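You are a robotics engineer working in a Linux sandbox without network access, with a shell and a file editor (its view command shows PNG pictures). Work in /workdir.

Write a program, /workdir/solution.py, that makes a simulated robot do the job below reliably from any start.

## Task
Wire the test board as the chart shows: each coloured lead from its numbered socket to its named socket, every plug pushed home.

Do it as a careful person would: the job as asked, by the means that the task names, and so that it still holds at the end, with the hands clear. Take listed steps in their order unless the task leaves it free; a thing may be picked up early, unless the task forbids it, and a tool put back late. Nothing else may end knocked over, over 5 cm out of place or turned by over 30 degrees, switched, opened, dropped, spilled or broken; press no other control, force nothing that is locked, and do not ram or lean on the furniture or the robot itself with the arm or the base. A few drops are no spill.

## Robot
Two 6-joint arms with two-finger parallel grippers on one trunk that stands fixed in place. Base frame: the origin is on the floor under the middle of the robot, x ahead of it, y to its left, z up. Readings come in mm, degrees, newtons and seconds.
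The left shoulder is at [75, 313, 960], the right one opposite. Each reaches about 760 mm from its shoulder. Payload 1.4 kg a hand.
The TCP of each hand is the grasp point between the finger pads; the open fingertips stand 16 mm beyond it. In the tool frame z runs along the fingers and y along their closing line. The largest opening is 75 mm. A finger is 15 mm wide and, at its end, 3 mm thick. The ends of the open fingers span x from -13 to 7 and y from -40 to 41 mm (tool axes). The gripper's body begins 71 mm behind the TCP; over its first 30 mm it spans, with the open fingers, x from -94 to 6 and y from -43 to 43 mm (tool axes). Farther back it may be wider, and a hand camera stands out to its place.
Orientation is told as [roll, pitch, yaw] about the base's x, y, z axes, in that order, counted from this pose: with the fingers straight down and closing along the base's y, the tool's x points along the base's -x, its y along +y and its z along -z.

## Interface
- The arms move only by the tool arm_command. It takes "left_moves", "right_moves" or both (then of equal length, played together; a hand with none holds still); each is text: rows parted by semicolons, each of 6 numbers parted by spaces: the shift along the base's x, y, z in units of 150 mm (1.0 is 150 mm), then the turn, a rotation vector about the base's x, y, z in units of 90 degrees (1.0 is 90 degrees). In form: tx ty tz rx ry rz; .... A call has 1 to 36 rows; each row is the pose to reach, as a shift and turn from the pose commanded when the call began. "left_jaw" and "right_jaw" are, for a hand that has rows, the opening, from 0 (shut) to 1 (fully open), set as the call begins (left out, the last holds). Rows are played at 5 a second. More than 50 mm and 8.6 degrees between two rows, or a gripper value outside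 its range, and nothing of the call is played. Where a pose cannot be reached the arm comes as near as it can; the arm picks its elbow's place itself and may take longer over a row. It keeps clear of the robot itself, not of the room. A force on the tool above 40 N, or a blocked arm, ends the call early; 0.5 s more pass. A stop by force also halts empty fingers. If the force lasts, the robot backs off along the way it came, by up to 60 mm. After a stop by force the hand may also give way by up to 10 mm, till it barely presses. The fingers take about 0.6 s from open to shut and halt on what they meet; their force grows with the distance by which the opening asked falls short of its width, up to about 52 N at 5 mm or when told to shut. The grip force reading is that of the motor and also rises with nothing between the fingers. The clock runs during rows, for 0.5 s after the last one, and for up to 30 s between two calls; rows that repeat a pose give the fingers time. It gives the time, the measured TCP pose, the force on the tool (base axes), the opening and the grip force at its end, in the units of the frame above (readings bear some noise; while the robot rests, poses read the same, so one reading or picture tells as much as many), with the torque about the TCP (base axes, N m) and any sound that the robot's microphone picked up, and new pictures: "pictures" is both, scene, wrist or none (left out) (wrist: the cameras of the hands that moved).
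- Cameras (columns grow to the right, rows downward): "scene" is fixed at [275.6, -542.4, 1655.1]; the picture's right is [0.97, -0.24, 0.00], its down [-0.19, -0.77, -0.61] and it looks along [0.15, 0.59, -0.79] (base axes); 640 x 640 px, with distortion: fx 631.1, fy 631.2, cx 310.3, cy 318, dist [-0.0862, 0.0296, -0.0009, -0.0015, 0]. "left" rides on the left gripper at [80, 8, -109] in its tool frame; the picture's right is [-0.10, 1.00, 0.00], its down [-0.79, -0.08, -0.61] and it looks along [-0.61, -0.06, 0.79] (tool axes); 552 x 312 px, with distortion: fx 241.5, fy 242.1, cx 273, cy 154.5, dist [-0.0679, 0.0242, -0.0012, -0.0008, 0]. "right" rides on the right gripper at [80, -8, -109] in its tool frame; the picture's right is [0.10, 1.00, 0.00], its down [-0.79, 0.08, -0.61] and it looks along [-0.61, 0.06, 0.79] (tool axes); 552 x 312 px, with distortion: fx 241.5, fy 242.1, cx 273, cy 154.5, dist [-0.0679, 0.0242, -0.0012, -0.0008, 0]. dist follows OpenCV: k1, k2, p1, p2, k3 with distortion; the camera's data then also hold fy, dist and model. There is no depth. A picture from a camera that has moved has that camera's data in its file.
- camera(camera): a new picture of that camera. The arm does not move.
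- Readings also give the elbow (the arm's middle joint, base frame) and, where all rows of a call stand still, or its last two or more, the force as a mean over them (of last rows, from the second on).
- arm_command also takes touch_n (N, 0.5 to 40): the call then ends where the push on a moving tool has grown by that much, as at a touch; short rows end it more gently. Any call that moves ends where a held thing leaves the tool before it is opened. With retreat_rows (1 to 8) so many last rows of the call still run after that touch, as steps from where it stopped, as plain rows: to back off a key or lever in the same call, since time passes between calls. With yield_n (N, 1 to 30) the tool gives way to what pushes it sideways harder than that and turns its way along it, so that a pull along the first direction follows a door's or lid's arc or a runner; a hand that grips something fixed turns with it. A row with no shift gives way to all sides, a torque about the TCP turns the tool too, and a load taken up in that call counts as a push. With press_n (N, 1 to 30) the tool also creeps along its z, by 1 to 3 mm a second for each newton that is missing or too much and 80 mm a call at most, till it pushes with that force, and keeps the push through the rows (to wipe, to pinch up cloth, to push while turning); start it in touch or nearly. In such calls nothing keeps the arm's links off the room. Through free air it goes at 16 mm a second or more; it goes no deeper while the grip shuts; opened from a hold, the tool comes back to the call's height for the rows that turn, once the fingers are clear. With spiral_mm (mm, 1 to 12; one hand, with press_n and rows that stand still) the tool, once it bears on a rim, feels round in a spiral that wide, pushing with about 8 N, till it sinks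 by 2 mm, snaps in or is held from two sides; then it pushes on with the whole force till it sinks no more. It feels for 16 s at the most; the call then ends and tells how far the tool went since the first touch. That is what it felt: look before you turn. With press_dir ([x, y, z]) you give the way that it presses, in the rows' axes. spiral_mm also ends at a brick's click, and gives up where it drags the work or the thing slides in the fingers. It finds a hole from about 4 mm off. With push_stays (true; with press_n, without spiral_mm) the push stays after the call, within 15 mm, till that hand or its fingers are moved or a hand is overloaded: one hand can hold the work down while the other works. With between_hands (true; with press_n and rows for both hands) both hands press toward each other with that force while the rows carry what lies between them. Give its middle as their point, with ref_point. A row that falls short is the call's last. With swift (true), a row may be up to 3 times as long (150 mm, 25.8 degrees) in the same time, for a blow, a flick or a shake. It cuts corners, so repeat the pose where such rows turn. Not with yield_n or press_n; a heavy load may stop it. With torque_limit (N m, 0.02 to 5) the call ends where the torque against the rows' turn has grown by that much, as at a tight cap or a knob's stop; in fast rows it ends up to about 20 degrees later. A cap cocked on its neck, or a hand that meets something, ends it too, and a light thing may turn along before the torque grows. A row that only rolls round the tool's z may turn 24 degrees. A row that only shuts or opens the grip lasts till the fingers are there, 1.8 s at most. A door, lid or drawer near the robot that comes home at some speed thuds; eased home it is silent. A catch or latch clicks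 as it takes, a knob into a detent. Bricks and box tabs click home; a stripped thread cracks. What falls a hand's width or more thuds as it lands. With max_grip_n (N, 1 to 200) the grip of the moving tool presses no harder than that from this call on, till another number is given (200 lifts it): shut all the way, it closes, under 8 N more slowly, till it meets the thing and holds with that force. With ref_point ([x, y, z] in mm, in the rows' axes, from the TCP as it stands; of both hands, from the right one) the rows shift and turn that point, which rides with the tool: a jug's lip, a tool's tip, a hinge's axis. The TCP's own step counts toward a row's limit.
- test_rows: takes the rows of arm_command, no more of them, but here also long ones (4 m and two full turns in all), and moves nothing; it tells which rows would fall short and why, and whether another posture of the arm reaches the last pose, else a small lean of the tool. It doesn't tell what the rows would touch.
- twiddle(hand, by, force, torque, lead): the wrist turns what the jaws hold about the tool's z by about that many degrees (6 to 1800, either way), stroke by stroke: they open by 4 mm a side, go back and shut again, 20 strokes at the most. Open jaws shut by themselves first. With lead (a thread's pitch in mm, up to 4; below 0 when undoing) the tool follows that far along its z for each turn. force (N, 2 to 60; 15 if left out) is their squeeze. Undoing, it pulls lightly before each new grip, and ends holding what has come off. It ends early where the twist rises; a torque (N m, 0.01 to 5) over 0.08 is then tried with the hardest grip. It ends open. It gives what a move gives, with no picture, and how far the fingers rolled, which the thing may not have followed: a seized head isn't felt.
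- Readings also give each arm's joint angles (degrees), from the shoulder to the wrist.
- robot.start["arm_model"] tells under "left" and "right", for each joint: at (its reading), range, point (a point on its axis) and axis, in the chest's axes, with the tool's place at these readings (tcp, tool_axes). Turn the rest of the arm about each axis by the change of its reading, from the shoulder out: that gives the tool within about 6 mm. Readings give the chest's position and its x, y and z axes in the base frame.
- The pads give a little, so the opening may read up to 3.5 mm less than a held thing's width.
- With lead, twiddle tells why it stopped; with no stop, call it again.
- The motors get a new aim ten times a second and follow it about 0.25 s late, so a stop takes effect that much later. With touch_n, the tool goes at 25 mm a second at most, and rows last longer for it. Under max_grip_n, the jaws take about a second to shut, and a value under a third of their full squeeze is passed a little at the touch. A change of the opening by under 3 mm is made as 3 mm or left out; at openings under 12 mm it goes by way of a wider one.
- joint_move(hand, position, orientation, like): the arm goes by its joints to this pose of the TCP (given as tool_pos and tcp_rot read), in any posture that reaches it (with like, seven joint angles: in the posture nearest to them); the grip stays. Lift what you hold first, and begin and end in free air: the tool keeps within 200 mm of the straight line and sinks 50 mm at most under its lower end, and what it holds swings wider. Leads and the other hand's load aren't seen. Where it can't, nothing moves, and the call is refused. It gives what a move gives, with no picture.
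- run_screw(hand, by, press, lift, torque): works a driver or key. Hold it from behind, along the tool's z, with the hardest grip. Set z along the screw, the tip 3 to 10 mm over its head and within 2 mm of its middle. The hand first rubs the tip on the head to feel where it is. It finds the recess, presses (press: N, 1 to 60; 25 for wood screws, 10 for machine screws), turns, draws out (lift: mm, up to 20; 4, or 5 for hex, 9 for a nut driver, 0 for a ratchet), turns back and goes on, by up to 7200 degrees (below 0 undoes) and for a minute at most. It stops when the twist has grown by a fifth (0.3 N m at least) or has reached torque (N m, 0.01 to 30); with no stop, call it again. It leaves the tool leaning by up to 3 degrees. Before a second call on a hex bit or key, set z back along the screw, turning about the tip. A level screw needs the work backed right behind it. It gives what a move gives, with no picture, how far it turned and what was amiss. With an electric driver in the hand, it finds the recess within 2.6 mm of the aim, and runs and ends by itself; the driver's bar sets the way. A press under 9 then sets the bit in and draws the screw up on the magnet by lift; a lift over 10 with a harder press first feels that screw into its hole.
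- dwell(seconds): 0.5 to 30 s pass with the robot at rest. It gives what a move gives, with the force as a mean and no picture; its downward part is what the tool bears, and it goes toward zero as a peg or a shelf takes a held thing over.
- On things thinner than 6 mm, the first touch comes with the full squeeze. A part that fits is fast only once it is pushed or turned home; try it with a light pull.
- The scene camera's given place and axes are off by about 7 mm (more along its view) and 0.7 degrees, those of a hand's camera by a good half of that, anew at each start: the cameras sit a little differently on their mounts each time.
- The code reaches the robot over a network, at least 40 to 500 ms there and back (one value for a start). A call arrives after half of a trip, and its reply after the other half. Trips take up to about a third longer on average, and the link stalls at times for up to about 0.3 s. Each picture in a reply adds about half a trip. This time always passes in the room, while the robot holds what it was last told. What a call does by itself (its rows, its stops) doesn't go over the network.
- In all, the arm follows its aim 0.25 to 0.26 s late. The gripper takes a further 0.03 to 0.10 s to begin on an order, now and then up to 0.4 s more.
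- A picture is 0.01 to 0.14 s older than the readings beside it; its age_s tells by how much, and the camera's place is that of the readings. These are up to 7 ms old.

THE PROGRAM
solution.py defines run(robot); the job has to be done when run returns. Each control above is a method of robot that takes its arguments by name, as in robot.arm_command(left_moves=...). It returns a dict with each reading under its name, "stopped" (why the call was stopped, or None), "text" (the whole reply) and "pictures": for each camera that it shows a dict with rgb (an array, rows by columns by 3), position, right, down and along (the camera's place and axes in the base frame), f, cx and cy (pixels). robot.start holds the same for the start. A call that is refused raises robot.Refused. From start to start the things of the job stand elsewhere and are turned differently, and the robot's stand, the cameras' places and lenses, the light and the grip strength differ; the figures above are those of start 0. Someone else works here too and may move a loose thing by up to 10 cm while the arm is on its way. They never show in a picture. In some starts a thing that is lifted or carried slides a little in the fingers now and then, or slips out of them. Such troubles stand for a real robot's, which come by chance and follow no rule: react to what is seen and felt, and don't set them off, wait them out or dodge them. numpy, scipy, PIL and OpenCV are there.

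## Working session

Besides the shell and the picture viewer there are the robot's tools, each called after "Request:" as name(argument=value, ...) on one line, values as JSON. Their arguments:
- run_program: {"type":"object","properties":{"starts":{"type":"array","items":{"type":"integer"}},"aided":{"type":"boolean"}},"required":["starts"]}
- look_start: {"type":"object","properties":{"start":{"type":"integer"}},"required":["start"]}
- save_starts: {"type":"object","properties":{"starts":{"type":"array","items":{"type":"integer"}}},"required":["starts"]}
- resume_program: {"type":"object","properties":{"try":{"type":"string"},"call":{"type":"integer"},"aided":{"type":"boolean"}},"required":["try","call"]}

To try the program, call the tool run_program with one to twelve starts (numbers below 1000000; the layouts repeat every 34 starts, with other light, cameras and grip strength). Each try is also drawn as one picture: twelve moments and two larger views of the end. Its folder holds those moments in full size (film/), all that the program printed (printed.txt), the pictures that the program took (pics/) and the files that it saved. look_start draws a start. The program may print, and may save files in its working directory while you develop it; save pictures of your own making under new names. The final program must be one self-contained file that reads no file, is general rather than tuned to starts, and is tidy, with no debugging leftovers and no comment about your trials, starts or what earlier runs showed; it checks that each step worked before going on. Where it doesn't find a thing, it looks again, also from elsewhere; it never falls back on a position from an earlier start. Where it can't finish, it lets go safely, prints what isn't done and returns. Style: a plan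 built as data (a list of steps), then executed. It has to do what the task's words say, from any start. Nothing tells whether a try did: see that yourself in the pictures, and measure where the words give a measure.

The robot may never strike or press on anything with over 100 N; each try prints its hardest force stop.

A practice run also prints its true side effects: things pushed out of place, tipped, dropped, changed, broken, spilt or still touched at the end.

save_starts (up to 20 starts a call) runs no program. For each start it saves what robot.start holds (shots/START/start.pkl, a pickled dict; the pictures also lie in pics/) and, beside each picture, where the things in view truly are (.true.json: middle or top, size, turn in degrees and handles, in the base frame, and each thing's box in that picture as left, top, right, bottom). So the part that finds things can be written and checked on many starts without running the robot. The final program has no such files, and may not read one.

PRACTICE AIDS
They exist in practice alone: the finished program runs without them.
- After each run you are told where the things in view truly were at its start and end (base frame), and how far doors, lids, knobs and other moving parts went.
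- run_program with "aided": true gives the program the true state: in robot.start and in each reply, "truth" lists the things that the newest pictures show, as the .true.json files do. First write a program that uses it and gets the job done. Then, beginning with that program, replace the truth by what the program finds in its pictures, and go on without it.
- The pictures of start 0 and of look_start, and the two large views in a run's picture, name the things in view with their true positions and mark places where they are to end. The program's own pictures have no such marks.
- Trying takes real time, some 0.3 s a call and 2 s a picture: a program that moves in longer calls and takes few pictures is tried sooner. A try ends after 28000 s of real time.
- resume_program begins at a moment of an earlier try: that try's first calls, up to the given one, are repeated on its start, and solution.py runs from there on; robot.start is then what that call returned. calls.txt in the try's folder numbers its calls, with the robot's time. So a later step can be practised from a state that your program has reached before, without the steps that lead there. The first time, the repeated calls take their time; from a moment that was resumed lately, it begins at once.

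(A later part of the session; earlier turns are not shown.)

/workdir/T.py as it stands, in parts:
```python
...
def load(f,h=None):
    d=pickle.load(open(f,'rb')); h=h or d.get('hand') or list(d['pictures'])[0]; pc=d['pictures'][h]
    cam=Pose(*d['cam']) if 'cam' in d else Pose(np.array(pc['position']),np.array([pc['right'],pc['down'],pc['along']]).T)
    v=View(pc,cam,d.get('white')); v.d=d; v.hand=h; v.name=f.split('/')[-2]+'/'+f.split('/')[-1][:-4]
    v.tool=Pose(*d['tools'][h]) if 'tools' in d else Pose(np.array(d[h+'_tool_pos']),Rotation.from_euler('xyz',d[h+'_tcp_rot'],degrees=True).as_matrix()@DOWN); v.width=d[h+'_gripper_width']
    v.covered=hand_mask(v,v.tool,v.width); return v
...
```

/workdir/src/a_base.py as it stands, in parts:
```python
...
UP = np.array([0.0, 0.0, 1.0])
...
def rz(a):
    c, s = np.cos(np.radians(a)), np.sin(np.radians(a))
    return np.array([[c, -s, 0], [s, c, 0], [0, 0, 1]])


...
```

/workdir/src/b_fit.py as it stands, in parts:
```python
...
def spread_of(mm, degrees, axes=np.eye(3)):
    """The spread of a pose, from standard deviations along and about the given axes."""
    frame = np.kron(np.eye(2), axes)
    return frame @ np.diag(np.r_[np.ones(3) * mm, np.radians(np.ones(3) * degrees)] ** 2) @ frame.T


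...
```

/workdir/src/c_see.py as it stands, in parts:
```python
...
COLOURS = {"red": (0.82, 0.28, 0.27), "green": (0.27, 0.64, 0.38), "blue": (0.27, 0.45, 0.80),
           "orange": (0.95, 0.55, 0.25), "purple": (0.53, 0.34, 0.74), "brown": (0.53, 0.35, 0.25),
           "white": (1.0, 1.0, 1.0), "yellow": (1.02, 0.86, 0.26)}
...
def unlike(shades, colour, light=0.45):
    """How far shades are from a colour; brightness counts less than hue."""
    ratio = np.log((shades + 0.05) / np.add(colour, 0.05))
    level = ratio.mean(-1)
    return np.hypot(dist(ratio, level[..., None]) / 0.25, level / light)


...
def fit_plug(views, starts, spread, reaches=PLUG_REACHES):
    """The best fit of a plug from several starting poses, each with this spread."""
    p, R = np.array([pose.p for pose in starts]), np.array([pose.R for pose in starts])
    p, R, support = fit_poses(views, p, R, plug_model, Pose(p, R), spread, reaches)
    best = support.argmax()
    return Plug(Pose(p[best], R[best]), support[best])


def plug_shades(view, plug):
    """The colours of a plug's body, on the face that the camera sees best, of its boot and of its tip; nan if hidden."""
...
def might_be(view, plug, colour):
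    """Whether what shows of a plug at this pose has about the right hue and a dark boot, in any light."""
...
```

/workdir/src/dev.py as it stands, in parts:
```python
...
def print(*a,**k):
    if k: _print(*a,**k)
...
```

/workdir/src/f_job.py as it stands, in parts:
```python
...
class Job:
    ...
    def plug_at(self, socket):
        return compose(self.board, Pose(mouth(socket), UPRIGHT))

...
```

```bash
cd /workdir && cat src/c_see.py src/e_survey.py
```

```text
# ---------------------------------------------------------------- colours
# As shares of the white of the board's labels.

COLOURS = {"red": (0.82, 0.28, 0.27), "green": (0.27, 0.64, 0.38), "blue": (0.27, 0.45, 0.80),
           "orange": (0.95, 0.55, 0.25), "purple": (0.53, 0.34, 0.74), "brown": (0.53, 0.35, 0.25),
           "white": (1.0, 1.0, 1.0), "yellow": (1.02, 0.86, 0.26)}


def label_white(view, board):
    """The colours that this picture gives to the white of the number labels."""
    spots = [mouth(Socket(False, index)) * [1, 1, 0] + [NUMBER_LABEL[:, 0].mean(), y, 0]
             for index in range(SOCKETS) for y in (-11, 11)]
    pixels = view.pixels(place(board, spots))
    return view.sample(pixels)[view.shows(pixels)]


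def unlike(shades, colour, light=0.45):
    """How far shades are from a colour; brightness counts less than hue."""
    ratio = np.log((shades + 0.05) / np.add(colour, 0.05))
    level = ratio.mean(-1)
    return np.hypot(dist(ratio, level[..., None]) / 0.25, level / light)


# ---------------------------------------------------------------- the chart
# Its frame: origin in the middle of the card's foot, z up the card, y to its left, x out of its back.

Lead = namedtuple("Lead", "colour numbered named")

CHART_LEAN, CHART_PITCH = 30.0, 50.0
CHART_CARD = ((-5.0, -220.0, 0.0), (150.0, 220.0, 320.0))
CHART_ROWS = ((83.0, 14.5), (231.0, 11.5))  # each row's height on the card, and half that of its squares
CHART_SQUARES = np.array([[(0.0, ((SOCKETS - 1) / 2 - index) * CHART_PITCH, z) for index in range(SOCKETS)]
                          for z, _ in CHART_ROWS])
CHART_PAPER = CHART_SQUARES[:, :, None] + np.array([[0, CHART_PITCH / 2, 0], [0, -CHART_PITCH / 2, 0]])


def chart_model(eye):
    rows = []
    for squares, (_, half) in zip(CHART_SQUARES, CHART_ROWS):
        for middle, side, t in itertools.product(squares, (1, -1), (-8, 8)):
            rows += [np.r_[middle + [0, side * 14.5, t], UP], np.r_[middle + [0, t, side * half], 0, 1, 0]]
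    points, along = np.split(np.array(rows), 2, axis=1)
    return Edges(points, along, np.ones((len(eye), len(points))), None)


def read_chart(view, board):
    """The chart's pose, and the colour of each of its squares against its paper (nan where it doesn't show)."""
    feet = place(board, np.stack(np.mgrid[170:380:8, -260:261:8, -15:-14], -1).reshape(-1, 3))
    found = []
    for yaw in range(-35, 36, 5):
        R = board.R @ rz(yaw) @ ry(CHART_LEAN)
        pixels = view.pixels(feet[:, None, None] + CHART_SQUARES @ R.T)
        beside = view.pixels(feet[:, None, None, None] + CHART_PAPER @ R.T)
        squares, paper = view.sample(pixels), view.sample(beside)
        contrast = dist(paper, squares[..., None, :]).min(-1) - dist(paper[..., 0, :], paper[..., 1, :])
        score = (contrast.clip(-30, 60) * view.shows(pixels) * view.shows(beside).all(-1)).sum((1, 2))
        found += [(score[k], feet[k], R) for k in np.argsort(-score)[:2]]
    _, p, R = max(found, key=lambda item: item[0])
    starts = p + CHART_PITCH * np.arange(-2, 3)[:, None] * R[:, 1]
    p, R, support = fit_poses([view], starts, np.tile(R, (5, 1, 1)), chart_model, Pose(p, R),
                              spread_of([15, 100, 8], 4, R), (6, 5, 4, 3, 2, 2))
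    chart = Pose(p[support.argmax()], R[support.argmax()])
    pixels, beside = view.pixels(place(chart, CHART_SQUARES)), view.pixels(place(chart, CHART_PAPER))
    shown = view.shows(pixels) & view.shows(beside).all(-1) & (support.max() > 60)
    return chart, np.where(shown[..., None], view.sample(pixels) / view.sample(beside).mean(2), np.nan)


def leads_of(squares):
    """The leads that the chart's two rows of coloured squares ask for; None if a square is in doubt."""
    if np.isnan(squares).any():
        return None
    costs = [np.array([unlike(row, colour) for colour in COLOURS.values()]) for row in squares]
    orders = [linear_sum_assignment(cost)[1] for cost in costs]
    if any((cost.argmin(1) != order).any() for cost, order in zip(costs, orders)):
        return None
    return [Lead(colour, Socket(False, int(low)), Socket(True, int(high))) for colour, low, high in zip(COLOURS, *orders)]


# ---------------------------------------------------------------- finding plugs

Plug = namedtuple("Plug", "pose support")

PLUG_MIDDLE = np.array([0.0, 0.0, -12.0])
PLUG_REACHES = (5, 4, 3, 2, 2, 1.5, 1.5)


def spot_plugs(view, plane, half, colour, turns, count, shaded=False):
    """Where a plane shows something like a plug: a coloured body with a black boot.

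    The search covers half mm each way along the plane's x and y, with the plug turned by any of
    turns from x. Gives the bodies' middles and the ways that they point.
    """
    cell = 1.5
    flat = np.stack(np.mgrid[-half[0] - 30:half[0] + 30:cell, -half[1] - 30:half[1] + 30:cell, 0:1], -1)[:, :, 0]
    pixels = view.pixels(place(plane, flat))
    shades, shown = view.sample(pixels) / view.white, view.shows(pixels)
    like = np.float32(np.exp(-unlike(shades, COLOURS[colour], 0.9 if shaded else 0.45) ** 2 / 2) * shown)
    dark = np.float32(np.clip((0.55 - shades.max(-1)) / 0.3, 0, 1) * shown)
    around = np.stack(np.mgrid[-30:30.1:cell, -30:30.1:cell], -1)
    scores = []
    for turn in turns:
        x, y = np.moveaxis(around @ rz(turn)[:2, :2], -1, 0)
        y = np.abs(y)

        def mean(image, inside):
            return cv2.filter2D(image, -1, np.float32(inside) / inside.sum())

        body = mean(like, (np.abs(x) < 10) & (y < 6)) - 0.6 * mean(like, (np.abs(x) < 14) & (y > 12) & (y < 17))
        boot = mean(dark, (np.abs(x + 16.5) < 3.5) & (y < 3)) - 0.7 * mean(dark, (np.abs(x + 19) < 5) & (y > 8) & (y < 12))
        if shaded and colour == "white":
            body = 1 - mean(dark, (x > -10) & (x < 20) & (y < 12)) - mean(np.float32(~shown), (np.abs(x + 17) < 8) & (y < 8))
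        scores.append(np.maximum(body, 0) * (np.maximum(boot, 0) + 0.1))
    scores = np.array(scores)
    best, which = scores.max(0), scores.argmax(0)
    rows, columns = np.nonzero((best == cv2.dilate(best, np.ones((11, 11)))) & (best > 0.015))
    return [(place(plane, flat[i, j]), plane.R @ rz(turns[which[i, j]])[:, 0])
            for i, j in sorted(zip(rows, columns), key=lambda at: -best[at])[:count]]


def plug_at(middle, tip, wide):
    """The pose of a plug from its body's middle, the way its tip points and about that of its wide side."""
    narrow = unit(np.cross(tip, wide))
    R = np.c_[np.cross(narrow, tip), narrow, tip]
    return Pose(middle - R @ PLUG_MIDDLE, R)


def fit_plug(views, starts, spread, reaches=PLUG_REACHES):
    """The best fit of a plug from several starting poses, each with this spread."""
    p, R = np.array([pose.p for pose in starts]), np.array([pose.R for pose in starts])
    p, R, support = fit_poses(views, p, R, plug_model, Pose(p, R), spread, reaches)
    best = support.argmax()
    return Plug(Pose(p[best], R[best]), support[best])


def plug_shades(view, plug):
    """The colours of a plug's body, on the face that the camera sees best, of its boot and of its tip; nan if hidden."""
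    eye = (view.pose.p - plug.p) @ plug.R
    out = np.eye(3)[np.abs(eye[:2]).argmax()]
    across, face = np.cross(out, UP), out * np.sign(eye)
    shades = []
    for offset, half, heights in ((face * BODY[1], 3, (-7, -12, -17)), (face * 3, 1, (-27, -28.5, -30)),
                                  (face * TIP[1], 1.5, (3.5, 5, 6.5))):
        points = np.array([offset + t * across + z * UP for t in (-half, 0, half) for z in heights])
        pixels = view.pixels(place(plug, points))
        shown = view.shows(pixels) & ~(box_hides(eye, points, BODY[0] - 1, BODY[1] + 1) & (half < 3))
        shades.append(np.median(view.sample(pixels)[shown], 0) / view.white if shown.sum() > 4 else np.full(3, np.nan))
    return shades


def looks_like(view, plug, colour, ground=None):
    """Whether what shows of a plug at this pose has the right colours."""
    body, boot, end = plug_shades(view, plug)
    rivals = COLOURS if ground is None else {**COLOURS, "ground": ground}
    return (unlike(body, COLOURS[colour]) < 1.2 and min(rivals, key=lambda name: unlike(body, rivals[name])) == colour
            and not boot.min() > 0.5 * body.min() + 0.15 and not unlike(end, COLOURS["white"]) > 1.5)


def might_be(view, plug, colour):
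    """Whether what shows of a plug at this pose has about the right hue and a dark boot, in any light."""
    body, boot, _ = plug_shades(view, plug)
    seen, wanted = (np.divide(shade, np.mean(shade) + 0.01) - 1 for shade in (body, COLOURS[colour]))
    seen, wanted = seen - seen.mean(), wanted - wanted.mean()
    hue = dist(seen) < 0.3 if colour == "white" else unit(seen) @ unit(wanted) > 0.88 and dist(seen) > 0.3 * dist(wanted)
    return hue and not boot.min() > 0.6 * body.max() + 0.1


def lying_plugs(view, colour, middle, half, z, rough=False):
    """The plugs of one colour that lie about a place on ground of height z, the clearest first."""
    plugs = []
    for spot, tip in spot_plugs(view, Pose(np.r_[middle[:2], z + 9], np.eye(3)), half, colour, range(0, 360, 15), 5):
        starts = [plug_at(spot - 2 * UP + step * tip, rz(turn) @ tip, np.cross(UP, tip))
                  for step in (-4, 0, 4) for turn in (-10, 10)]
        plug = fit_plug([view], starts, spread_of([6, 6, 6], 15) if rough else spread_of([5, 5, 1.5], [5, 5, 12]))
        around = view.pixels(spot + np.array([rz(turn) @ [32, 0, -9] for turn in range(0, 360, 20)]))
        if (plug.support > 38 and looks_like(view, plug.pose, colour, np.median(view.sample(around), 0) / view.white)
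                and all(dist(plug.pose.p, other.pose.p) > 10 for other in plugs)):
            plugs.append(plug)
    return sorted(plugs, key=lambda plug: -plug.support)


def crossing(eyes, points, guess):
    """Where the lines from eyes through points come nearest to each other; the guess settles what they leave open."""
    across = [np.eye(3) - np.outer(way, way) for way in unit(np.subtract(points, eyes))]
    return np.linalg.solve(sum(across) + 0.002 * np.eye(3), sum(a @ eye for a, eye in zip(across, eyes)) + 0.002 * guess)


def sight_axes(view, point):
    """Axes for a plane that faces the camera at a point: x downward, z along the line of sight."""
    way = unit(point - view.pose.p)
    level = unit(np.cross(way, -UP))
    return np.c_[np.cross(level, way), level, way]


def hanging_plug(view, colour, middle, half):
    """The plug that hangs near a place, within half mm (up or down, sideways); None if there is none.

    Its distance and roll are rough.
    """
    def fitted(boot, ways, scales):
        sight = unit(boot - view.pose.p)
        starts = [plug_at(view.pose.p + scale * (boot - view.pose.p) + 16.5 * way, way, rotmat(roll * way) @ np.cross(way, sight))
                  for scale in scales for way in ways for roll in (0.3, 1.3, 2.3)]
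        return fit_plug([view], starts, spread_of([4, 4, 20], 9, sight_axes(view, boot)), (6, 5, 4, 3, 2, 2, 1.5, 1.5))

    facing, plugs = unit((middle - view.pose.p) * [1, 1, 0]), []
    plane = Pose(middle, np.c_[-UP, np.cross(facing, -UP), facing])
    for spot, tip in spot_plugs(view, plane, half, colour, range(-75, 76, 15), 4, True):
        ways = [tip, unit(tip + facing), unit(tip - facing)] + [rotmat(turn * facing) @ -UP for turn in (0, 0.3, -0.3)]
        plug = fitted(spot - 16.5 * tip, ways, (0.9, 1.1))
        plugs += [plug, fitted(place(plug.pose, [0, 0, -28.5]), [plug.pose.R[:, 2]], (0.8, 0.9, 1.0, 1.1, 1.25))]
    return max((plug for plug in plugs if plug.support > 36 and might_be(view, plug.pose, colour)),
               key=lambda plug: plug.support, default=None)


def roll_misfit(view, middle, rolls):
    """How badly the run of shades across a plug's body and tip suits each of these turns about its axis."""
    tip, sight = rolls[0, :, 2], middle - view.pose.p
    across = unit(np.cross(tip, sight))
    x = np.arange(-13.0, 13.1, 0.3)
    slope = abs(unit(sight) @ tip)
    total = 0.0
    for half, radius, heights, worth in ((BODY[1], 0.9, (9 - 12 * slope) * np.linspace(-1, 1, 15), 1.0),
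                                         (TIP[1], 0.3, np.linspace(15.5, 19, 5), 0.6)):
        reach = x[np.abs(x) < dist(half) + 2.5]
        profile = view.sample(view.pixels(middle + heights[:, None, None] * tip + reach[:, None] * across)).mean(0)
        corners = (half - radius) * [(1, 1, 0), (1, -1, 0), (-1, -1, 0), (-1, 1, 0)] @ np.swapaxes(rolls, 1, 2)
        depth = corners @ unit(sight)
        seen = corners @ across / (1 + depth / dist(sight))
        inner = np.take_along_axis(seen, depth.argmin(1)[:, None], 1)[:, 0] * (1 + radius / dist(half))
        edges = np.stack([seen.min(1) - radius, inner, seen.max(1) + radius], -1)
        shift, scale, blur = np.array(list(itertools.product(np.arange(-1.2, 1.3, 0.15), (0.985, 1.0, 1.015), (0.4, 0.6, 0.85)))).T[..., None, None]
        steps = ndtr((reach - (edges[:, None, :, None] * scale + shift)) / blur)
        basis = -np.diff(steps, axis=-2, prepend=1, append=0)
        alike = np.outer([0, 1, -1, 0], [0, 1, -1, 0]) * 0.3 + 1e-3 * np.eye(4)
        pull = basis @ profile
        error = (profile ** 2).sum() - (pull * np.linalg.solve(basis @ np.swapaxes(basis, -1, -2) + alike, pull)).sum((-1, -2))
        total = total + worth * np.log(error.min(1) / len(reach) + 4)
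    return total


def plug_from(views, plugs):
    """The pose of a plug that was found in pictures from different sides; its roll may be a quarter turn off."""
    eyes, middles = np.array([view.pose.p for view in views]), np.array([place(plug, PLUG_MIDDLE) for plug in plugs])
    middle = crossing(eyes, middles, middles[-1])
    sights = unit(middles - eyes)
    normals = unit(np.cross(sights, [plug.R[:, 2] for plug in plugs]))
    tip = unit(np.linalg.solve(normals.T @ normals + 0.005 * np.eye(3), plugs[-1].R[:, 2]))
    rolls = np.array([plug_at(middle, tip, plugs[-1].R[:, 0]).R @ rz(angle) for angle in range(0, 180, 3)])
    seen = [point + sight * ((middle - point) @ sight) for point, sight in zip(middles, sights)]
    misfit = sum(roll_misfit(*pair, rolls) for pair in zip(views, seen))
    return plug_at(seen[-1], tip, rolls[misfit.argmin(), :, 0])


def plug_near(view, guess, colour, doubt, depth=None, turn=3.0):
    """The plug within about doubt of a guess, or None. It lies at the guess's height, unless a doubt in depth is given."""
    axes = sight_axes(view, guess.p) if depth else np.eye(3)
    steps = np.linspace(-doubt, doubt, 2 * int(np.ceil(doubt / 3.5)) + 1)
    p = guess.p + np.array(list(itertools.product(steps, steps, (0,)))) @ axes.T
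    R = np.tile(guess.R, (len(p), 1, 1))
    p, R, support = fit_poses([view], p, R, plug_model, Pose(p, R), spread_of([3, 3, depth or 1], turn, axes), PLUG_REACHES)
    for k in np.argsort(-support)[:8]:
        if support[k] > 20 and might_be(view, Pose(p[k], R[k]), colour):
            return Plug(Pose(p[k], R[k]), support[k])
    return None


def held_plug(view, tool, held, across=0.4, along=2.0, slant=1.5):
    """Where the plug sits in the fingers, from about where it sat; the numbers tell how unsure that is."""
    guess = compose(tool, held)
    closing = tool.R[:, 1]
    axes = np.c_[closing, np.cross(guess.R[:, 2], closing), guess.R[:, 2]]
    steps, turns = (np.linspace(-1.3, 1.3, 2 * int(doubt / size) + 3) * doubt for doubt, size in ((along, 2), (slant, 5)))
    p, R = (np.array(part) for part in zip(*((guess.p + step * axes[:, 2], rotmat(np.radians(turn) * closing) @ guess.R)
                                             for step in steps for turn in turns)))
    p, R, support = fit_poses([view], p, R, plug_model, guess, spread_of([0.7, across, along], [slant, 1.5, 1.5], axes), PLUG_REACHES)
    best = support.argmax()
    return Plug(compose(inverse(tool), Pose(p[best], R[best])), support[best])


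# ---------------------------------------------------------------- finding the board and the arms' errors

Sighting = namedtuple("Sighting", "hand read board")  # a tool reading, and the board in that camera's frame

GOOD_BOARD = 250.0
HOME = {hand: Pose(np.array([280.0, 430.0 * SIDE[hand], 1000.0]), pointing(0, 0)) for hand in HANDS}
FLEX = np.array([0.0, 0.2, 0.6, 1.0, 1.0, 0.5])


def calibrate(arms, sightings):
    """Sets the arms' errors so that all sightings agree on one level board, and gives that board."""
    doubt = np.r_[0.5, 0.5, 0.6, 4, 4, 4, 0.6, 0.8, 0.8, 0.8, 0.3, 0.3, 0.3]
    mounts = {hand: arms.arm[hand].seen_mount for hand in HANDS if arms.arm[hand].seen_mount}
    middle = [NAMED_X / 2, 0, SOCKET_Z / 2]

    def apply(x):
        for (hand, mount), y in zip(mounts.items(), x[3:].reshape(len(mounts), -1) * doubt):
            arm = arms.arm[hand]
            arm.offset, arm.flex = y[:6], FLEX * (1 + y[6])
            arm.mount = Pose(mount.p + y[7:10], rotmat(np.radians(y[10:])) @ mount.R)
        return Pose(np.array([x[0], x[1], BOARD_Z]), rz(x[2]))

    def misfit(x):
        board, rows = apply(x), [x[3:], [x[2] / 5]]
        for hand, read, seen in sightings:
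            seen = compose(compose(arms.arm[hand].true(read), arms.arm[hand].mount), seen)
            rows += [place(seen, middle) - place(board, middle), np.degrees(rotvec(seen.R @ board.R.T)) * 4]
        return np.concatenate(rows)

    start = np.r_[450.0, 50.0, 0.0, np.zeros(len(mounts) * len(doubt))]
    return apply(least_squares(misfit, least_squares(misfit, start).x, loss="soft_l1", f_scale=2.0).x)


def aimed_at(target, R, distance, lead=0.3):
    """The tool pose whose camera has the target just clear of its fingertips."""
    return Pose(target - R @ (np.array([80.0, 0.0, -109.0]) + distance * unit([-lead, 0, 1])), R)


def survey(arms):
    """Shows the board to each hand's camera from several postures; gives the board."""
    sightings, board = [], None
    arms.travel(HOME)
    for hand in HANDS:
        s, whites = SIDE[hand], []
        places = [(330, 100 * s), (300, 20 * s), (380, 180 * s)]
        if board is not None:
            places.insert(0, (np.clip(board.p[0] - 110, 270, 380), s * np.clip(s * board.p[1] + 30, -40, 200)))
        for x, y in places:
            arms.travel(*arms.best([{hand: Pose(np.array([x, y, 1010.0]), pointing(-10 * s, tilt))}] for tilt in range(5, 45, 4)))
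            view = arms.look(hand)
            seen, support = seek_board(view)
            if support > GOOD_BOARD:
                break
        else:
            raise Failed("the board was not found")
        for posture in (None, (0, 35, 240), (-45, 42, 260), (25, 15, 250), (-60, 10, 280), (0, 40, 200)):
            if posture:
                yaw, tilt, distance = posture
                arms.travel(*arms.best([{hand: aimed_at(place(board, [50, s * y, 10]), pointing(s * yaw * k, tilt + more), distance)}]
                                       for k in (1, 0.5, 0, -1) for more in (0, 10, 20) for y in (0, 40, 80, 120)))
                view = arms.look(hand)
                seen, support = fit_board(view, board, 6.0)
            if support > GOOD_BOARD:
                sightings.append(Sighting(hand, arms.read(hand), compose(inverse(view.pose), seen)))
                board = calibrate(arms, sightings)
                whites += list(label_white(view, seen))
        arms.arm[hand].white = np.median(whites, 0)
        arms.travel({hand: HOME[hand]})
    return board


def study_chart(arms, board):
    """Looks at the chart until all its squares have been read; gives its pose and the leads that it asks for."""
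    chart = Pose(place(board, [260, 0, -15]), board.R @ ry(CHART_LEAN))
    first = "left" if board.p[1] > 0 else "right"
    for hand in (first, OTHER[first]):
        for yaw, distance, lead in ((0, 520, 0.38), (0, 560, 0.34), (-15, 520, 0.38), (15, 520, 0.42), (0, 460, 0.36)):
            target, facing = place(chart, [0, 0, 160]), heading(chart.R[:, 0]) + yaw
            arms.travel(*arms.best([{hand: aimed_at(target, pointing(facing - SIDE[hand] * turn, tilt), distance - less, lead)}]
                                   for less in (0, 50, 100) for turn in (0, 10, 20, 30) for tilt in (48, 40, 56)))
            seen, squares = read_chart(arms.look(hand), board)
            if np.isfinite(squares[..., 0]).sum() > SOCKETS:
                chart = seen
            leads = leads_of(squares)
            if leads:
                arms.travel({hand: HOME[hand]})
                return chart, leads
        arms.travel({hand: HOME[hand]})
    raise Failed("the chart could not be read")


def look_down(arms, hand, target, distance):
    """A picture of a place on the table, from as steeply above as the arm can."""
    toward = heading(target - shoulder(hand))
    arms.travel(*arms.best([{hand: aimed_at(target, pointing(toward + turn, tilt), distance)}]
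                           for tilt in range(-10, 60, 5) for turn in (0, 30, -30, 90, -90)))
    return arms.look(hand)
```

```bash
cd /workdir && cat vm.py; cat T.py; python3 vm.py v/m1.png 2 1.3 runs/042_start1/v116.pkl runs/042_start1/v117.pkl runs/042_start1/v102.pkl runs/042_start1/v111.pkl
```

```text
import sys,pickle,cv2,numpy as np
out,cols,k=sys.argv[1],int(sys.argv[2]),float(sys.argv[3]); ims=[]
for f in sys.argv[4:]:
    d=pickle.load(open(f,'rb')); im=np.ascontiguousarray(d['pictures'][d['hand']]['rgb'][::-1,::-1,::-1]); im=cv2.resize(im,None,fx=k,fy=k,interpolation=cv2.INTER_AREA if k<1 else cv2.INTER_CUBIC)
    cv2.putText(im,f.split('/')[-2][:3]+'/'+f.split('/')[-1][1:4]+d['hand'][0],(2,12),0,.45,(255,0,255),1); ims.append(im)
ims+=[ims[0]*0]*(-len(ims)%cols)
cv2.imwrite(out,np.vstack([np.hstack(ims[i:i+cols]) for i in range(0,len(ims),cols)]))
# offline helpers
import glob,pickle,time,sys,os
exec(''.join(open(f).read() for f in sorted(glob.glob('/workdir/src/[a-z]_*.py'))))
np.set_printoptions(precision=1,suppress=True,linewidth=170)
def rpy(R): return Rotation.from_matrix(R@DOWN).as_euler('xyz',degrees=True)
def load(f,h=None):
    d=pickle.load(open(f,'rb')); h=h or d.get('hand') or list(d['pictures'])[0]; pc=d['pictures'][h]
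    cam=Pose(*d['cam']) if 'cam' in d else Pose(np.array(pc['position']),np.array([pc['right'],pc['down'],pc['along']]).T)
    v=View(pc,cam,d.get('white')); v.d=d; v.hand=h; v.name=f.split('/')[-2]+'/'+f.split('/')[-1][:-4]
    v.tool=Pose(*d['tools'][h]) if 'tools' in d else Pose(np.array(d[h+'_tool_pos']),Rotation.from_euler('xyz',d[h+'_tcp_rot'],degrees=True).as_matrix()@DOWN); v.width=d[h+'_gripper_width']
    v.covered=hand_mask(v,v.tool,v.width); return v
def draw(v,items=(),k=1.5,box=None,mask=False,text='',gain=1):
    im=np.clip(v.rgb[...,::-1]*gain,0,255).astype(np.uint8)
    x0,y0,x1,y1=box or (0,0,552,312)
    im=cv2.copyMakeBorder(im,200,200,200,200,0)[y0+200:y1+200,x0+200:x1+200]
    im=cv2.resize(im,None,fx=k,fy=k,interpolation=cv2.INTER_CUBIC)
    def P(u): return tuple(int(round(a)) for a in (np.array(u)-[x0,y0]+.5)*k-.5)
    if mask:
        for c in cv2.findContours(v.covered,cv2.RETR_LIST,cv2.CHAIN_APPROX_SIMPLE)[0]: cv2.polylines(im,[np.array([P(u[0]) for u in c])],True,(0,255,255))
    for it in items:
        if isinstance(it,tuple) and len(it)==2 and callable(it[0]):
            m,ps=it; e=m((ps.R.T@(v.pose.p-ps.p))[None]); pts=e.points[0] if e.points.ndim==3 else e.points
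            for u in v.pixels(place(ps,pts[e.weight[0]>.2])): cv2.circle(im,P(u),1,(255,0,255) if m is board_model else (0,255,0),-1)
        else:
            for u in v.pixels(np.atleast_2d(it)): cv2.circle(im,P(u),3,(255,255,0),1)
    im=np.ascontiguousarray(im[::-1,::-1]); cv2.putText(im,v.name+' '+text,(2,12),0,.42,(255,0,255),1); return im
def sheet(ims,cols,out='/workdir/v/m1.png'):
    ims=list(ims); ims+=[ims[0]*0]*(-len(ims)%cols); cv2.imwrite(out,np.vstack([np.hstack(ims[i:i+cols]) for i in range(0,len(ims),cols)]))
def board_of(run): return Pose(*pickle.load(open(f'runs/{run}/state.pkl','rb'))[0])
def whites(run):
    W={}
    for h,n in(('left',6),('right',12)):
        v=load(f'runs/{run}/v{n-2:03d}.pkl'); W[h]=np.median(label_white(v,fit_board(v,board_of(run),6)[0]),0)
    return W
def whites(run):
    b=board_of(run); V=[load(f'runs/{run}/v{n:03d}.pkl') for n in (3,4,5,6,9,10,11,12)]
    return {h:np.median(np.concatenate([label_white(v,fit_board(v,b,6)[0]) for v in V if v.hand==h]),0) for h in HANDS}
exec(open('/workdir/src/dev.py').read().split('def pack(x)')[1].join(['def pack(x)','']).split('_calls=')[0])
class Fake:
    def __init__(s,d): s.start=d
def job_of(run,call,look=None):
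    f=sorted(glob.glob(f'/workdir/runs/{run}/v*.pkl'))[0]
    a=Arms(Fake(pickle.load(open(f,'rb')))); job,a.arm,a.sent,a.boxes,_,_=unpack(pickle.load(open('/workdir/runs/%s/job%04d.pkl'%(run,call),'rb'))); job.arms=a; a.slack=job.slack
    return job
```

View /workdir/v/m1.png

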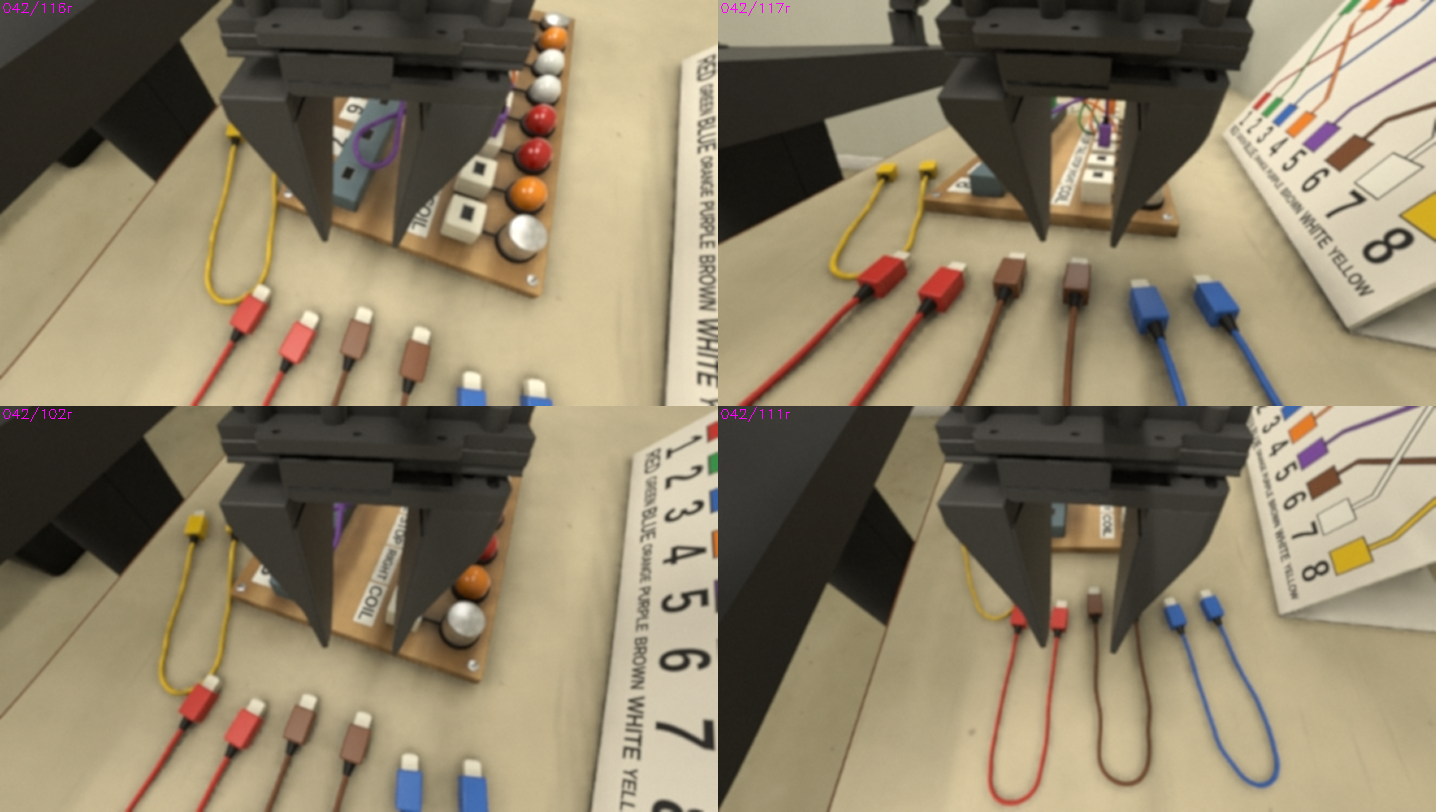

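```bash
cd /workdir && cat > t1.py <<'E'
from T import *
for f,pts in (('runs/042_start1/v117.pkl',[(475,-187,747),(431,-191,747),(392,-211,747),(350,-208,747),(514,-206,747)]),('runs/042_start1/v116.pkl',[(475,-187,747),(431,-191,747),(392,-211,747),(350,-208,747)]),('runs/042_start1/v102.pkl',[(475,-187,747),(431,-191,747),(392,-211,747),(350,-208,747)])):
    v=load(f); print(f,v.white)
    for p in pts:
        st=[plug_at(np.array(p,float)+[dx,dy,0],rz(t)@[0,1,0],np.cross(UP,rz(t)@[0,1,0])) for dx in(-4,0,4) for dy in (-4,0,4) for t in (-10,0,10)]
        pl=fit_plug([v],st,spread_of([5,5,1.5],[5,5,12]))
        b,boot,e=plug_shades(v,pl.pose)
        print(p,round(pl.support),(b*100).round(),(boot*100).round(),(e*100).round(),[c for c in COLOURS if might_be(v,pl.pose,c)],{c[:3]:round(float(unlike(b,COLOURS[c])),1) for c in ('brown','red','orange','white')})
E
python3 t1.py; ./K 042_start19 906 12 . 200;  ./K 042_start19 743 14 . 200
```

```text
runs/042_start1/v117.pkl [206.4 201.  181.1]
(475, -187, 747) 39 [63. 54. 52.] [16. 16. 15.] [nan nan nan] ['white'] {'bro': 1.6, 'red': 2.8, 'ora': 2.9, 'whi': 1.3}
(431, -191, 747) 51 [63. 44. 36.] [20. 20. 20.] [nan nan nan] ['red', 'orange', 'brown'] {'bro': 0.7, 'red': 1.9, 'ora': 2.1, 'whi': 2.2}
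(392, -211, 747) 51 [96. 30. 28.] [22. 21. 20.] [nan nan nan] ['red', 'orange', 'brown'] {'bro': 2.0, 'red': 0.4, 'ora': 2.0, 'whi': 4.0}
(350, -208, 747) 49 [54. 18. 14.] [13. 12. 10.] [67. 59. 50.] ['red', 'orange', 'brown'] {'bro': 1.9, 'red': 1.1, 'ora': 2.1, 'whi': 4.5}
(514, -206, 747) 41 [35. 48. 79.] [18. 17. 17.] [nan nan nan] ['blue'] {'bro': 4.0, 'red': 5.1, 'ora': 5.5, 'whi': 2.5}
runs/042_start1/v116.pkl [206.4 201.  181.1]
(475, -187, 747) 70 [72. 51. 42.] [27. 26. 26.] [121. 120. 116.] ['red', 'orange', 'brown'] {'bro': 0.9, 'red': 2.0, 'ora': 2.0, 'whi': 1.9}
(431, -191, 747) 63 [78. 61. 55.] [27. 27. 26.] [122. 121. 117.] ['orange', 'brown', 'white'] {'bro': 1.5, 'red': 2.5, 'ora': 2.5, 'whi': 1.3}
(392, -211, 747) 70 [115.  61.  62.] [28. 26. 26.] [122. 121. 117.] ['red', 'orange', 'brown'] {'bro': 1.7, 'red': 1.8, 'ora': 2.3, 'whi': 2.0}
(350, -208, 747) 75 [109.  47.  46.] [28. 27. 26.] [118. 116. 112.] ['red', 'orange', 'brown'] {'bro': 1.6, 'red': 1.1, 'ora': 2.0, 'whi': 2.8}
runs/042_start1/v102.pkl [206.4 201.  181.1]
(475, -187, 747) 61 [70. 54. 48.] [25. 24. 23.] [110. 109. 105.] ['orange', 'brown', 'white'] {'bro': 1.3, 'red': 2.4, 'ora': 2.5, 'whi': 1.6}
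(431, -191, 747) 58 [72. 57. 51.] [26. 25. 24.] [112. 110. 107.] ['orange', 'brown', 'white'] {'bro': 1.4, 'red': 2.5, 'ora': 2.6, 'whi': 1.4}
(392, -211, 747) 63 [104.  46.  46.] [26. 25. 24.] [111. 109. 106.] ['red', 'orange', 'brown'] {'bro': 1.5, 'red': 1.1, 'ora': 2.0, 'whi': 2.7}
(350, -208, 747) 62 [95. 35. 34.] [25. 24. 22.] [104. 102.  98.] ['red', 'orange', 'brown'] {'bro': 1.7, 'red': 0.4, 'ora': 1.9, 'whi': 3.4}
lying_plugs blue [46 [584 -157 748] 103]
plan_pick right front [581.6 -145.7 748.1] [-60 -12]
mv l [284.1 428.8 1004.7] [-0.2 -0.6 -0] err [4.1 -1.2 4.7] F [-1.87 -0.91 -1] w 27.7  [stops so far: 1 the hardest at 43 N]
mv r [548 -156.5 859.9] [0.4 -9.5 15.9] err [-2.3 1.1 -1] F [-0.78 -0.24 -1.34] w 34.1  [stops so far: 1 the hardest at 43 N]
mv r [578.7 -165.8 806.7] [0.3 -29.7 90.3] err [-2.4 1.5 -3.4] F [-2.34 0.19 -0.24] w 34.1  [stops so far: 1 the hardest at 43 N]
look r 173
plug_near NONE
STEPFAIL pick_up blue it is not where it was seen [pick_up grip_lying]
mv l [284.1 429.5 1004.5] [-0.3 -0.4 -0.2] err [4.1 -0.5 4.6] F [-0.9 -0.57 -0.72] w 33.7  [stops so far: 1 the hardest at 43 N]
mv r [580.6 -165.4 809.5] [0 -29.7 90.5] err [-0.6 1.9 -0.6] F [-1.77 0.28 0.12] w 34.1  [stops so far: 1 the hardest at 43 N]
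mv l [284.1 429.5 1004.5] [-0.3 -0.4 -0.2] err [4.1 -0.5 4.5] F [0.12 -0.05 0.4] w 33.7  [stops so far: 1 the hardest at 43 N]
mv r [280.1 -427.3 999.2] [-0 -0.2 -0.1] err [0.1 2.7 -0.8] F [2.86 -1.53 1.44] w 34.1  [stops so far: 1 the hardest at 43 N]
look r 150
plug_near 51.85 d [-1.4 2.2 -0.7] turn 0.51 [377.7 -173.2 744.5] wide 0 lean 91
mv r [377.7 -165.8 774.7] [0.2 -24.9 90.3] err [1.8 0.4 1.4] F [1.6 -0.42 0.14] w 30.9
mv r [375.9 -165.3 765.3] [1 -25.3 89.3] err [0.1 -0 9.8] F [-2.14 -5.23 29.93] w 31.1
mv r [376.6 -164.8 767.6] [1.1 -25.6 88.7] err [-0.8 0.1 19.8] F [-4.17 -6.9 40.99] w 30.9 stopped in row 3 right hand: the force on the tool passed its limit at 43 N the reading [stops so far: 1 the 
mv r [372.2 -165.3 761.2] [2.2 -25.3 88.5] err [-5.3 -0.5 3.2] F [-0.86 -6.36 33.57] w 30.9  [stops so far: 1 the hardest at 43 N]
mv r [375.5 -157.8 755.2] [0.8 -27.3 89.9] err [-2 7.1 -2.7] F [-0.29 1.01 7.63] w 0  [stops so far: 1 the hardest at 43 N]
STEPFAIL pick_up red itswas missed [pick_up grip_lying]
mv l [283.3 430.5 1003.5] [-0.2 -0.3 -0.3] err [3.3 0.5 3.5] F [0.07 -0.04 -0.26] w 33.9  [stops so far: 1 the hardest at 43 N]
mv r [361.2 -158.5 756.3] [5 -27.2 87.6] err [-16.2 6.4 -1.6] F [-4.66 0.31 14.47] w 33.5  [stops so far: 1 the hardest at 43 N]
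mv l [283.3 430.5 1003.5] [-0.2 -0.3 -0.3] err [3.3 0.5 3.5] F [0.02 -0.06 -0.2] w 33.9  [stops so far: 1 the hardest at 43 N]
mv r [371.4 -181 785.5] [1.4 -25 89.5] err [-6.2 0.9 -8.6] F [0.2 -1.1 -2.7] w 34.1  [stops so far: 1 the hardest at 43 N]
mv r [277.4 -433 993.5] [0.6 0.4 0.2] err [-2.6 -3 -6.5] F [-3.22 1.16 -1.7] w 34.1  [stops so far: 1 the hardest at 43 N]
mv r [280.4 -429.6 1000.2] [0.2 0 -0.2] err [0.4 0.4 0.2] F [-2.47 1.36 -1.59] w 34.1  [stops so far: 1 the hardest at 43 N]
```

```bash
cd /workdir && ./K 042_start4 822 40 . 210; ./K 042_start4 830 30 . 210;  ./K 042_start4 840 40 . 170 | head -14; python3 vm.py v/m1.png 3 1 runs/042_start19/v17[23].pkl runs/042_start19/v150.pkl $(./K 042_start4 822 99 look | awk '{printf "runs/042_start4/v%03d.pkl ",$3}') $(./K 042_start4 797 99 look | awk '{printf "runs/042_start4/v%03d.pkl ",$3}') $(./K 042_start4 840 99 look | awk '{printf "runs/042_start4/v%03d.pkl ",$3}')
```

```text
KEEPin red left call 822 real 01:38:14 {left: neck}
mv l [309.6 314.4 852.9] [0.2 -20 0.6] err [2.8 1.3 1.2] F [-1.63 -0.63 0.43] w 15.1
mv l [309.7 314.2 853.1] [0.1 -20 0.9] err [2.9 1.1 1.4] F [-2.52 -0.15 0.26] w 15
look l 157 [red [337 307 836] -90 1]
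held_plug 23.51 [-4.3 0.5 27.3] slant 18.03 lean 2.37 centre [322.7 314.7 840.4]
held_plug 35.46 [-3.7 0.6 32.3] slant 47.73 lean 27.83 centre [329.6 314.8 834.3]
fit_board 501.27 d [-1.2 1.9 -0.7]
fit_board 501.27 d [-1.2 1.9 -0.7]
mv l [307.6 313.4 823.3] [0.1 -19.6 0.8] err [0.8 0.3 1.8] F [-0.9 0.3 1.8] w 15
mv l [297.4 313.6 821.8] [0.6 -35.4 0.8] err [6.4 0.1 0.3] F [2.4 0.4 -0.1] w 15  ["left hand out of reach approached as far as the arm can: row 9 row 9: the arm would meet the robots body; short by 4 mm and 5 
STEPFAILin red a move was stopped [plug_in g lower move]
mv r [282.3 -428.7 1000.2] [-0.2 -0.3 -0.2] err [2.3 1.2 0.2] F [-1.79 0.98 -0.75] w 33.9
mv r [282.3 -428.7 1000.2] [-0.2 -0.3 -0.2] err [2.3 1.3 0.2] F [-1.95 0.56 -0.79] w 33.9
KEEPin red left call 830 real 01:38:30 {left: neck}
STEPFAILin red a pose is out of reach [plug_in carry travel travel]
mv r [282.4 -428.7 1000.2] [-0.2 -0.3 -0.2] err [2.4 1.3 0.2] F [-1.56 0.72 -0.54] w 33.9
mv l [235.4 269.7 815.1] [-17.6 8.6 47.6] err [4.3 2.4 0.1] F [0.68 -0.44 0.36] w 15
mv l [230.2 267 815.1] [-17.3 10.4 48] err [-1 -0.4 0.1] F [0.67 -0.45 0.52] w 15
mv l [230 266.2 815.2] [-17.4 10.5 47.9] err [-1.1 -1.2 0.2] F [0.66 -0.05 -0.69] w 34.1
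mv l [220.8 285.2 871] [-17.3 10.8 48.1] err [-3.6 -1.6 -0.4] F [0.4 -0.6 -2.5] w 34.1
put_down left
mv l [221 285.3 871.1] [-17.3 10.7 48.1] err [-3.4 -1.4 -0.3] F [0.62 -0.63 -1.64] w 34.1
mv r [282.4 -428.7 1000.2] [-0.2 -0.3 -0.2] err [2.4 1.2 0.2] F [-0.99 0.22 -0.24] w 33.9
mv l [278.5 427.1 1000.9] [-0 0.6 0.9] err [-1.5 -2.9 0.9] F [-2.57 -1.72 -1.25] w 34.1
mv r [282.4 -428.7 1000.2] [-0.2 -0.3 -0.2] err [2.4 1.3 0.2] F [-0.65 0.26 0.05] w 33.9
KEEP pull_out red left call 840 real 01:38:42 {}
mv r [282.4 -428.8 1000.2] [-0.2 -0.3 -0.2] err [2.4 1.2 0.2] F [-0.71 0.15 0.01] w 33.9
mv l [278.5 427.7 1001.3] [-0.1 0.5 0.6] err [-1.5 -2.3 1.3] F [1.01 -0.62 0.42] w 27.9
mv l [381.3 228.6 885.7] [-0.3 -34 1.6] err [-5.1 -2.4 -0] F [0.16 0.01 1.58] w 27.9
mv l [383.5 228.5 836.7] [-0.3 -34.1 1.8] err [-2.9 -2.5 0.9] F [-0.34 -0.3 2.03] w 27.9
look l 158
fit_board 144.57 d [1 0.3 -2.5]
plug_near 62.36 d [0.2 0.2 0.5] turn 3.85 [418.1 233.1 787.7] wide -88 lean 4
seen_in red True 2 0.45
mv l [407.2 235.3 800.4] [-3.8 -32.4 4.7] err [-6.2 -0.9 -0.5] F [-5.53 0.36 4.25] w 27.9
mv l [409 235 800.6] [-3.8 -32.8 4.2] err [-7.4 0.2 -1.6] F [-3.48 -0.29 4.16] w 27.9
mv l [409.4 234.3 800.5] [-4 -33.3 4.2] err [-8.4 0.7 -2.8] F [-0.39 -0.81 2.4] w 27.9
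mv l [409.9 233.6 800.9] [-4.3 -33.6 4.1] err [-7.9 -0.1 -2.3] F [-1.17 -0.25 2.66] w 15.3
mv l [410.2 232.5 802.6] [-4.5 -33.3 4.5] err [-6.5 0.2 -4.5] F [2.66 -0.09 -11.21] w 15.3
```

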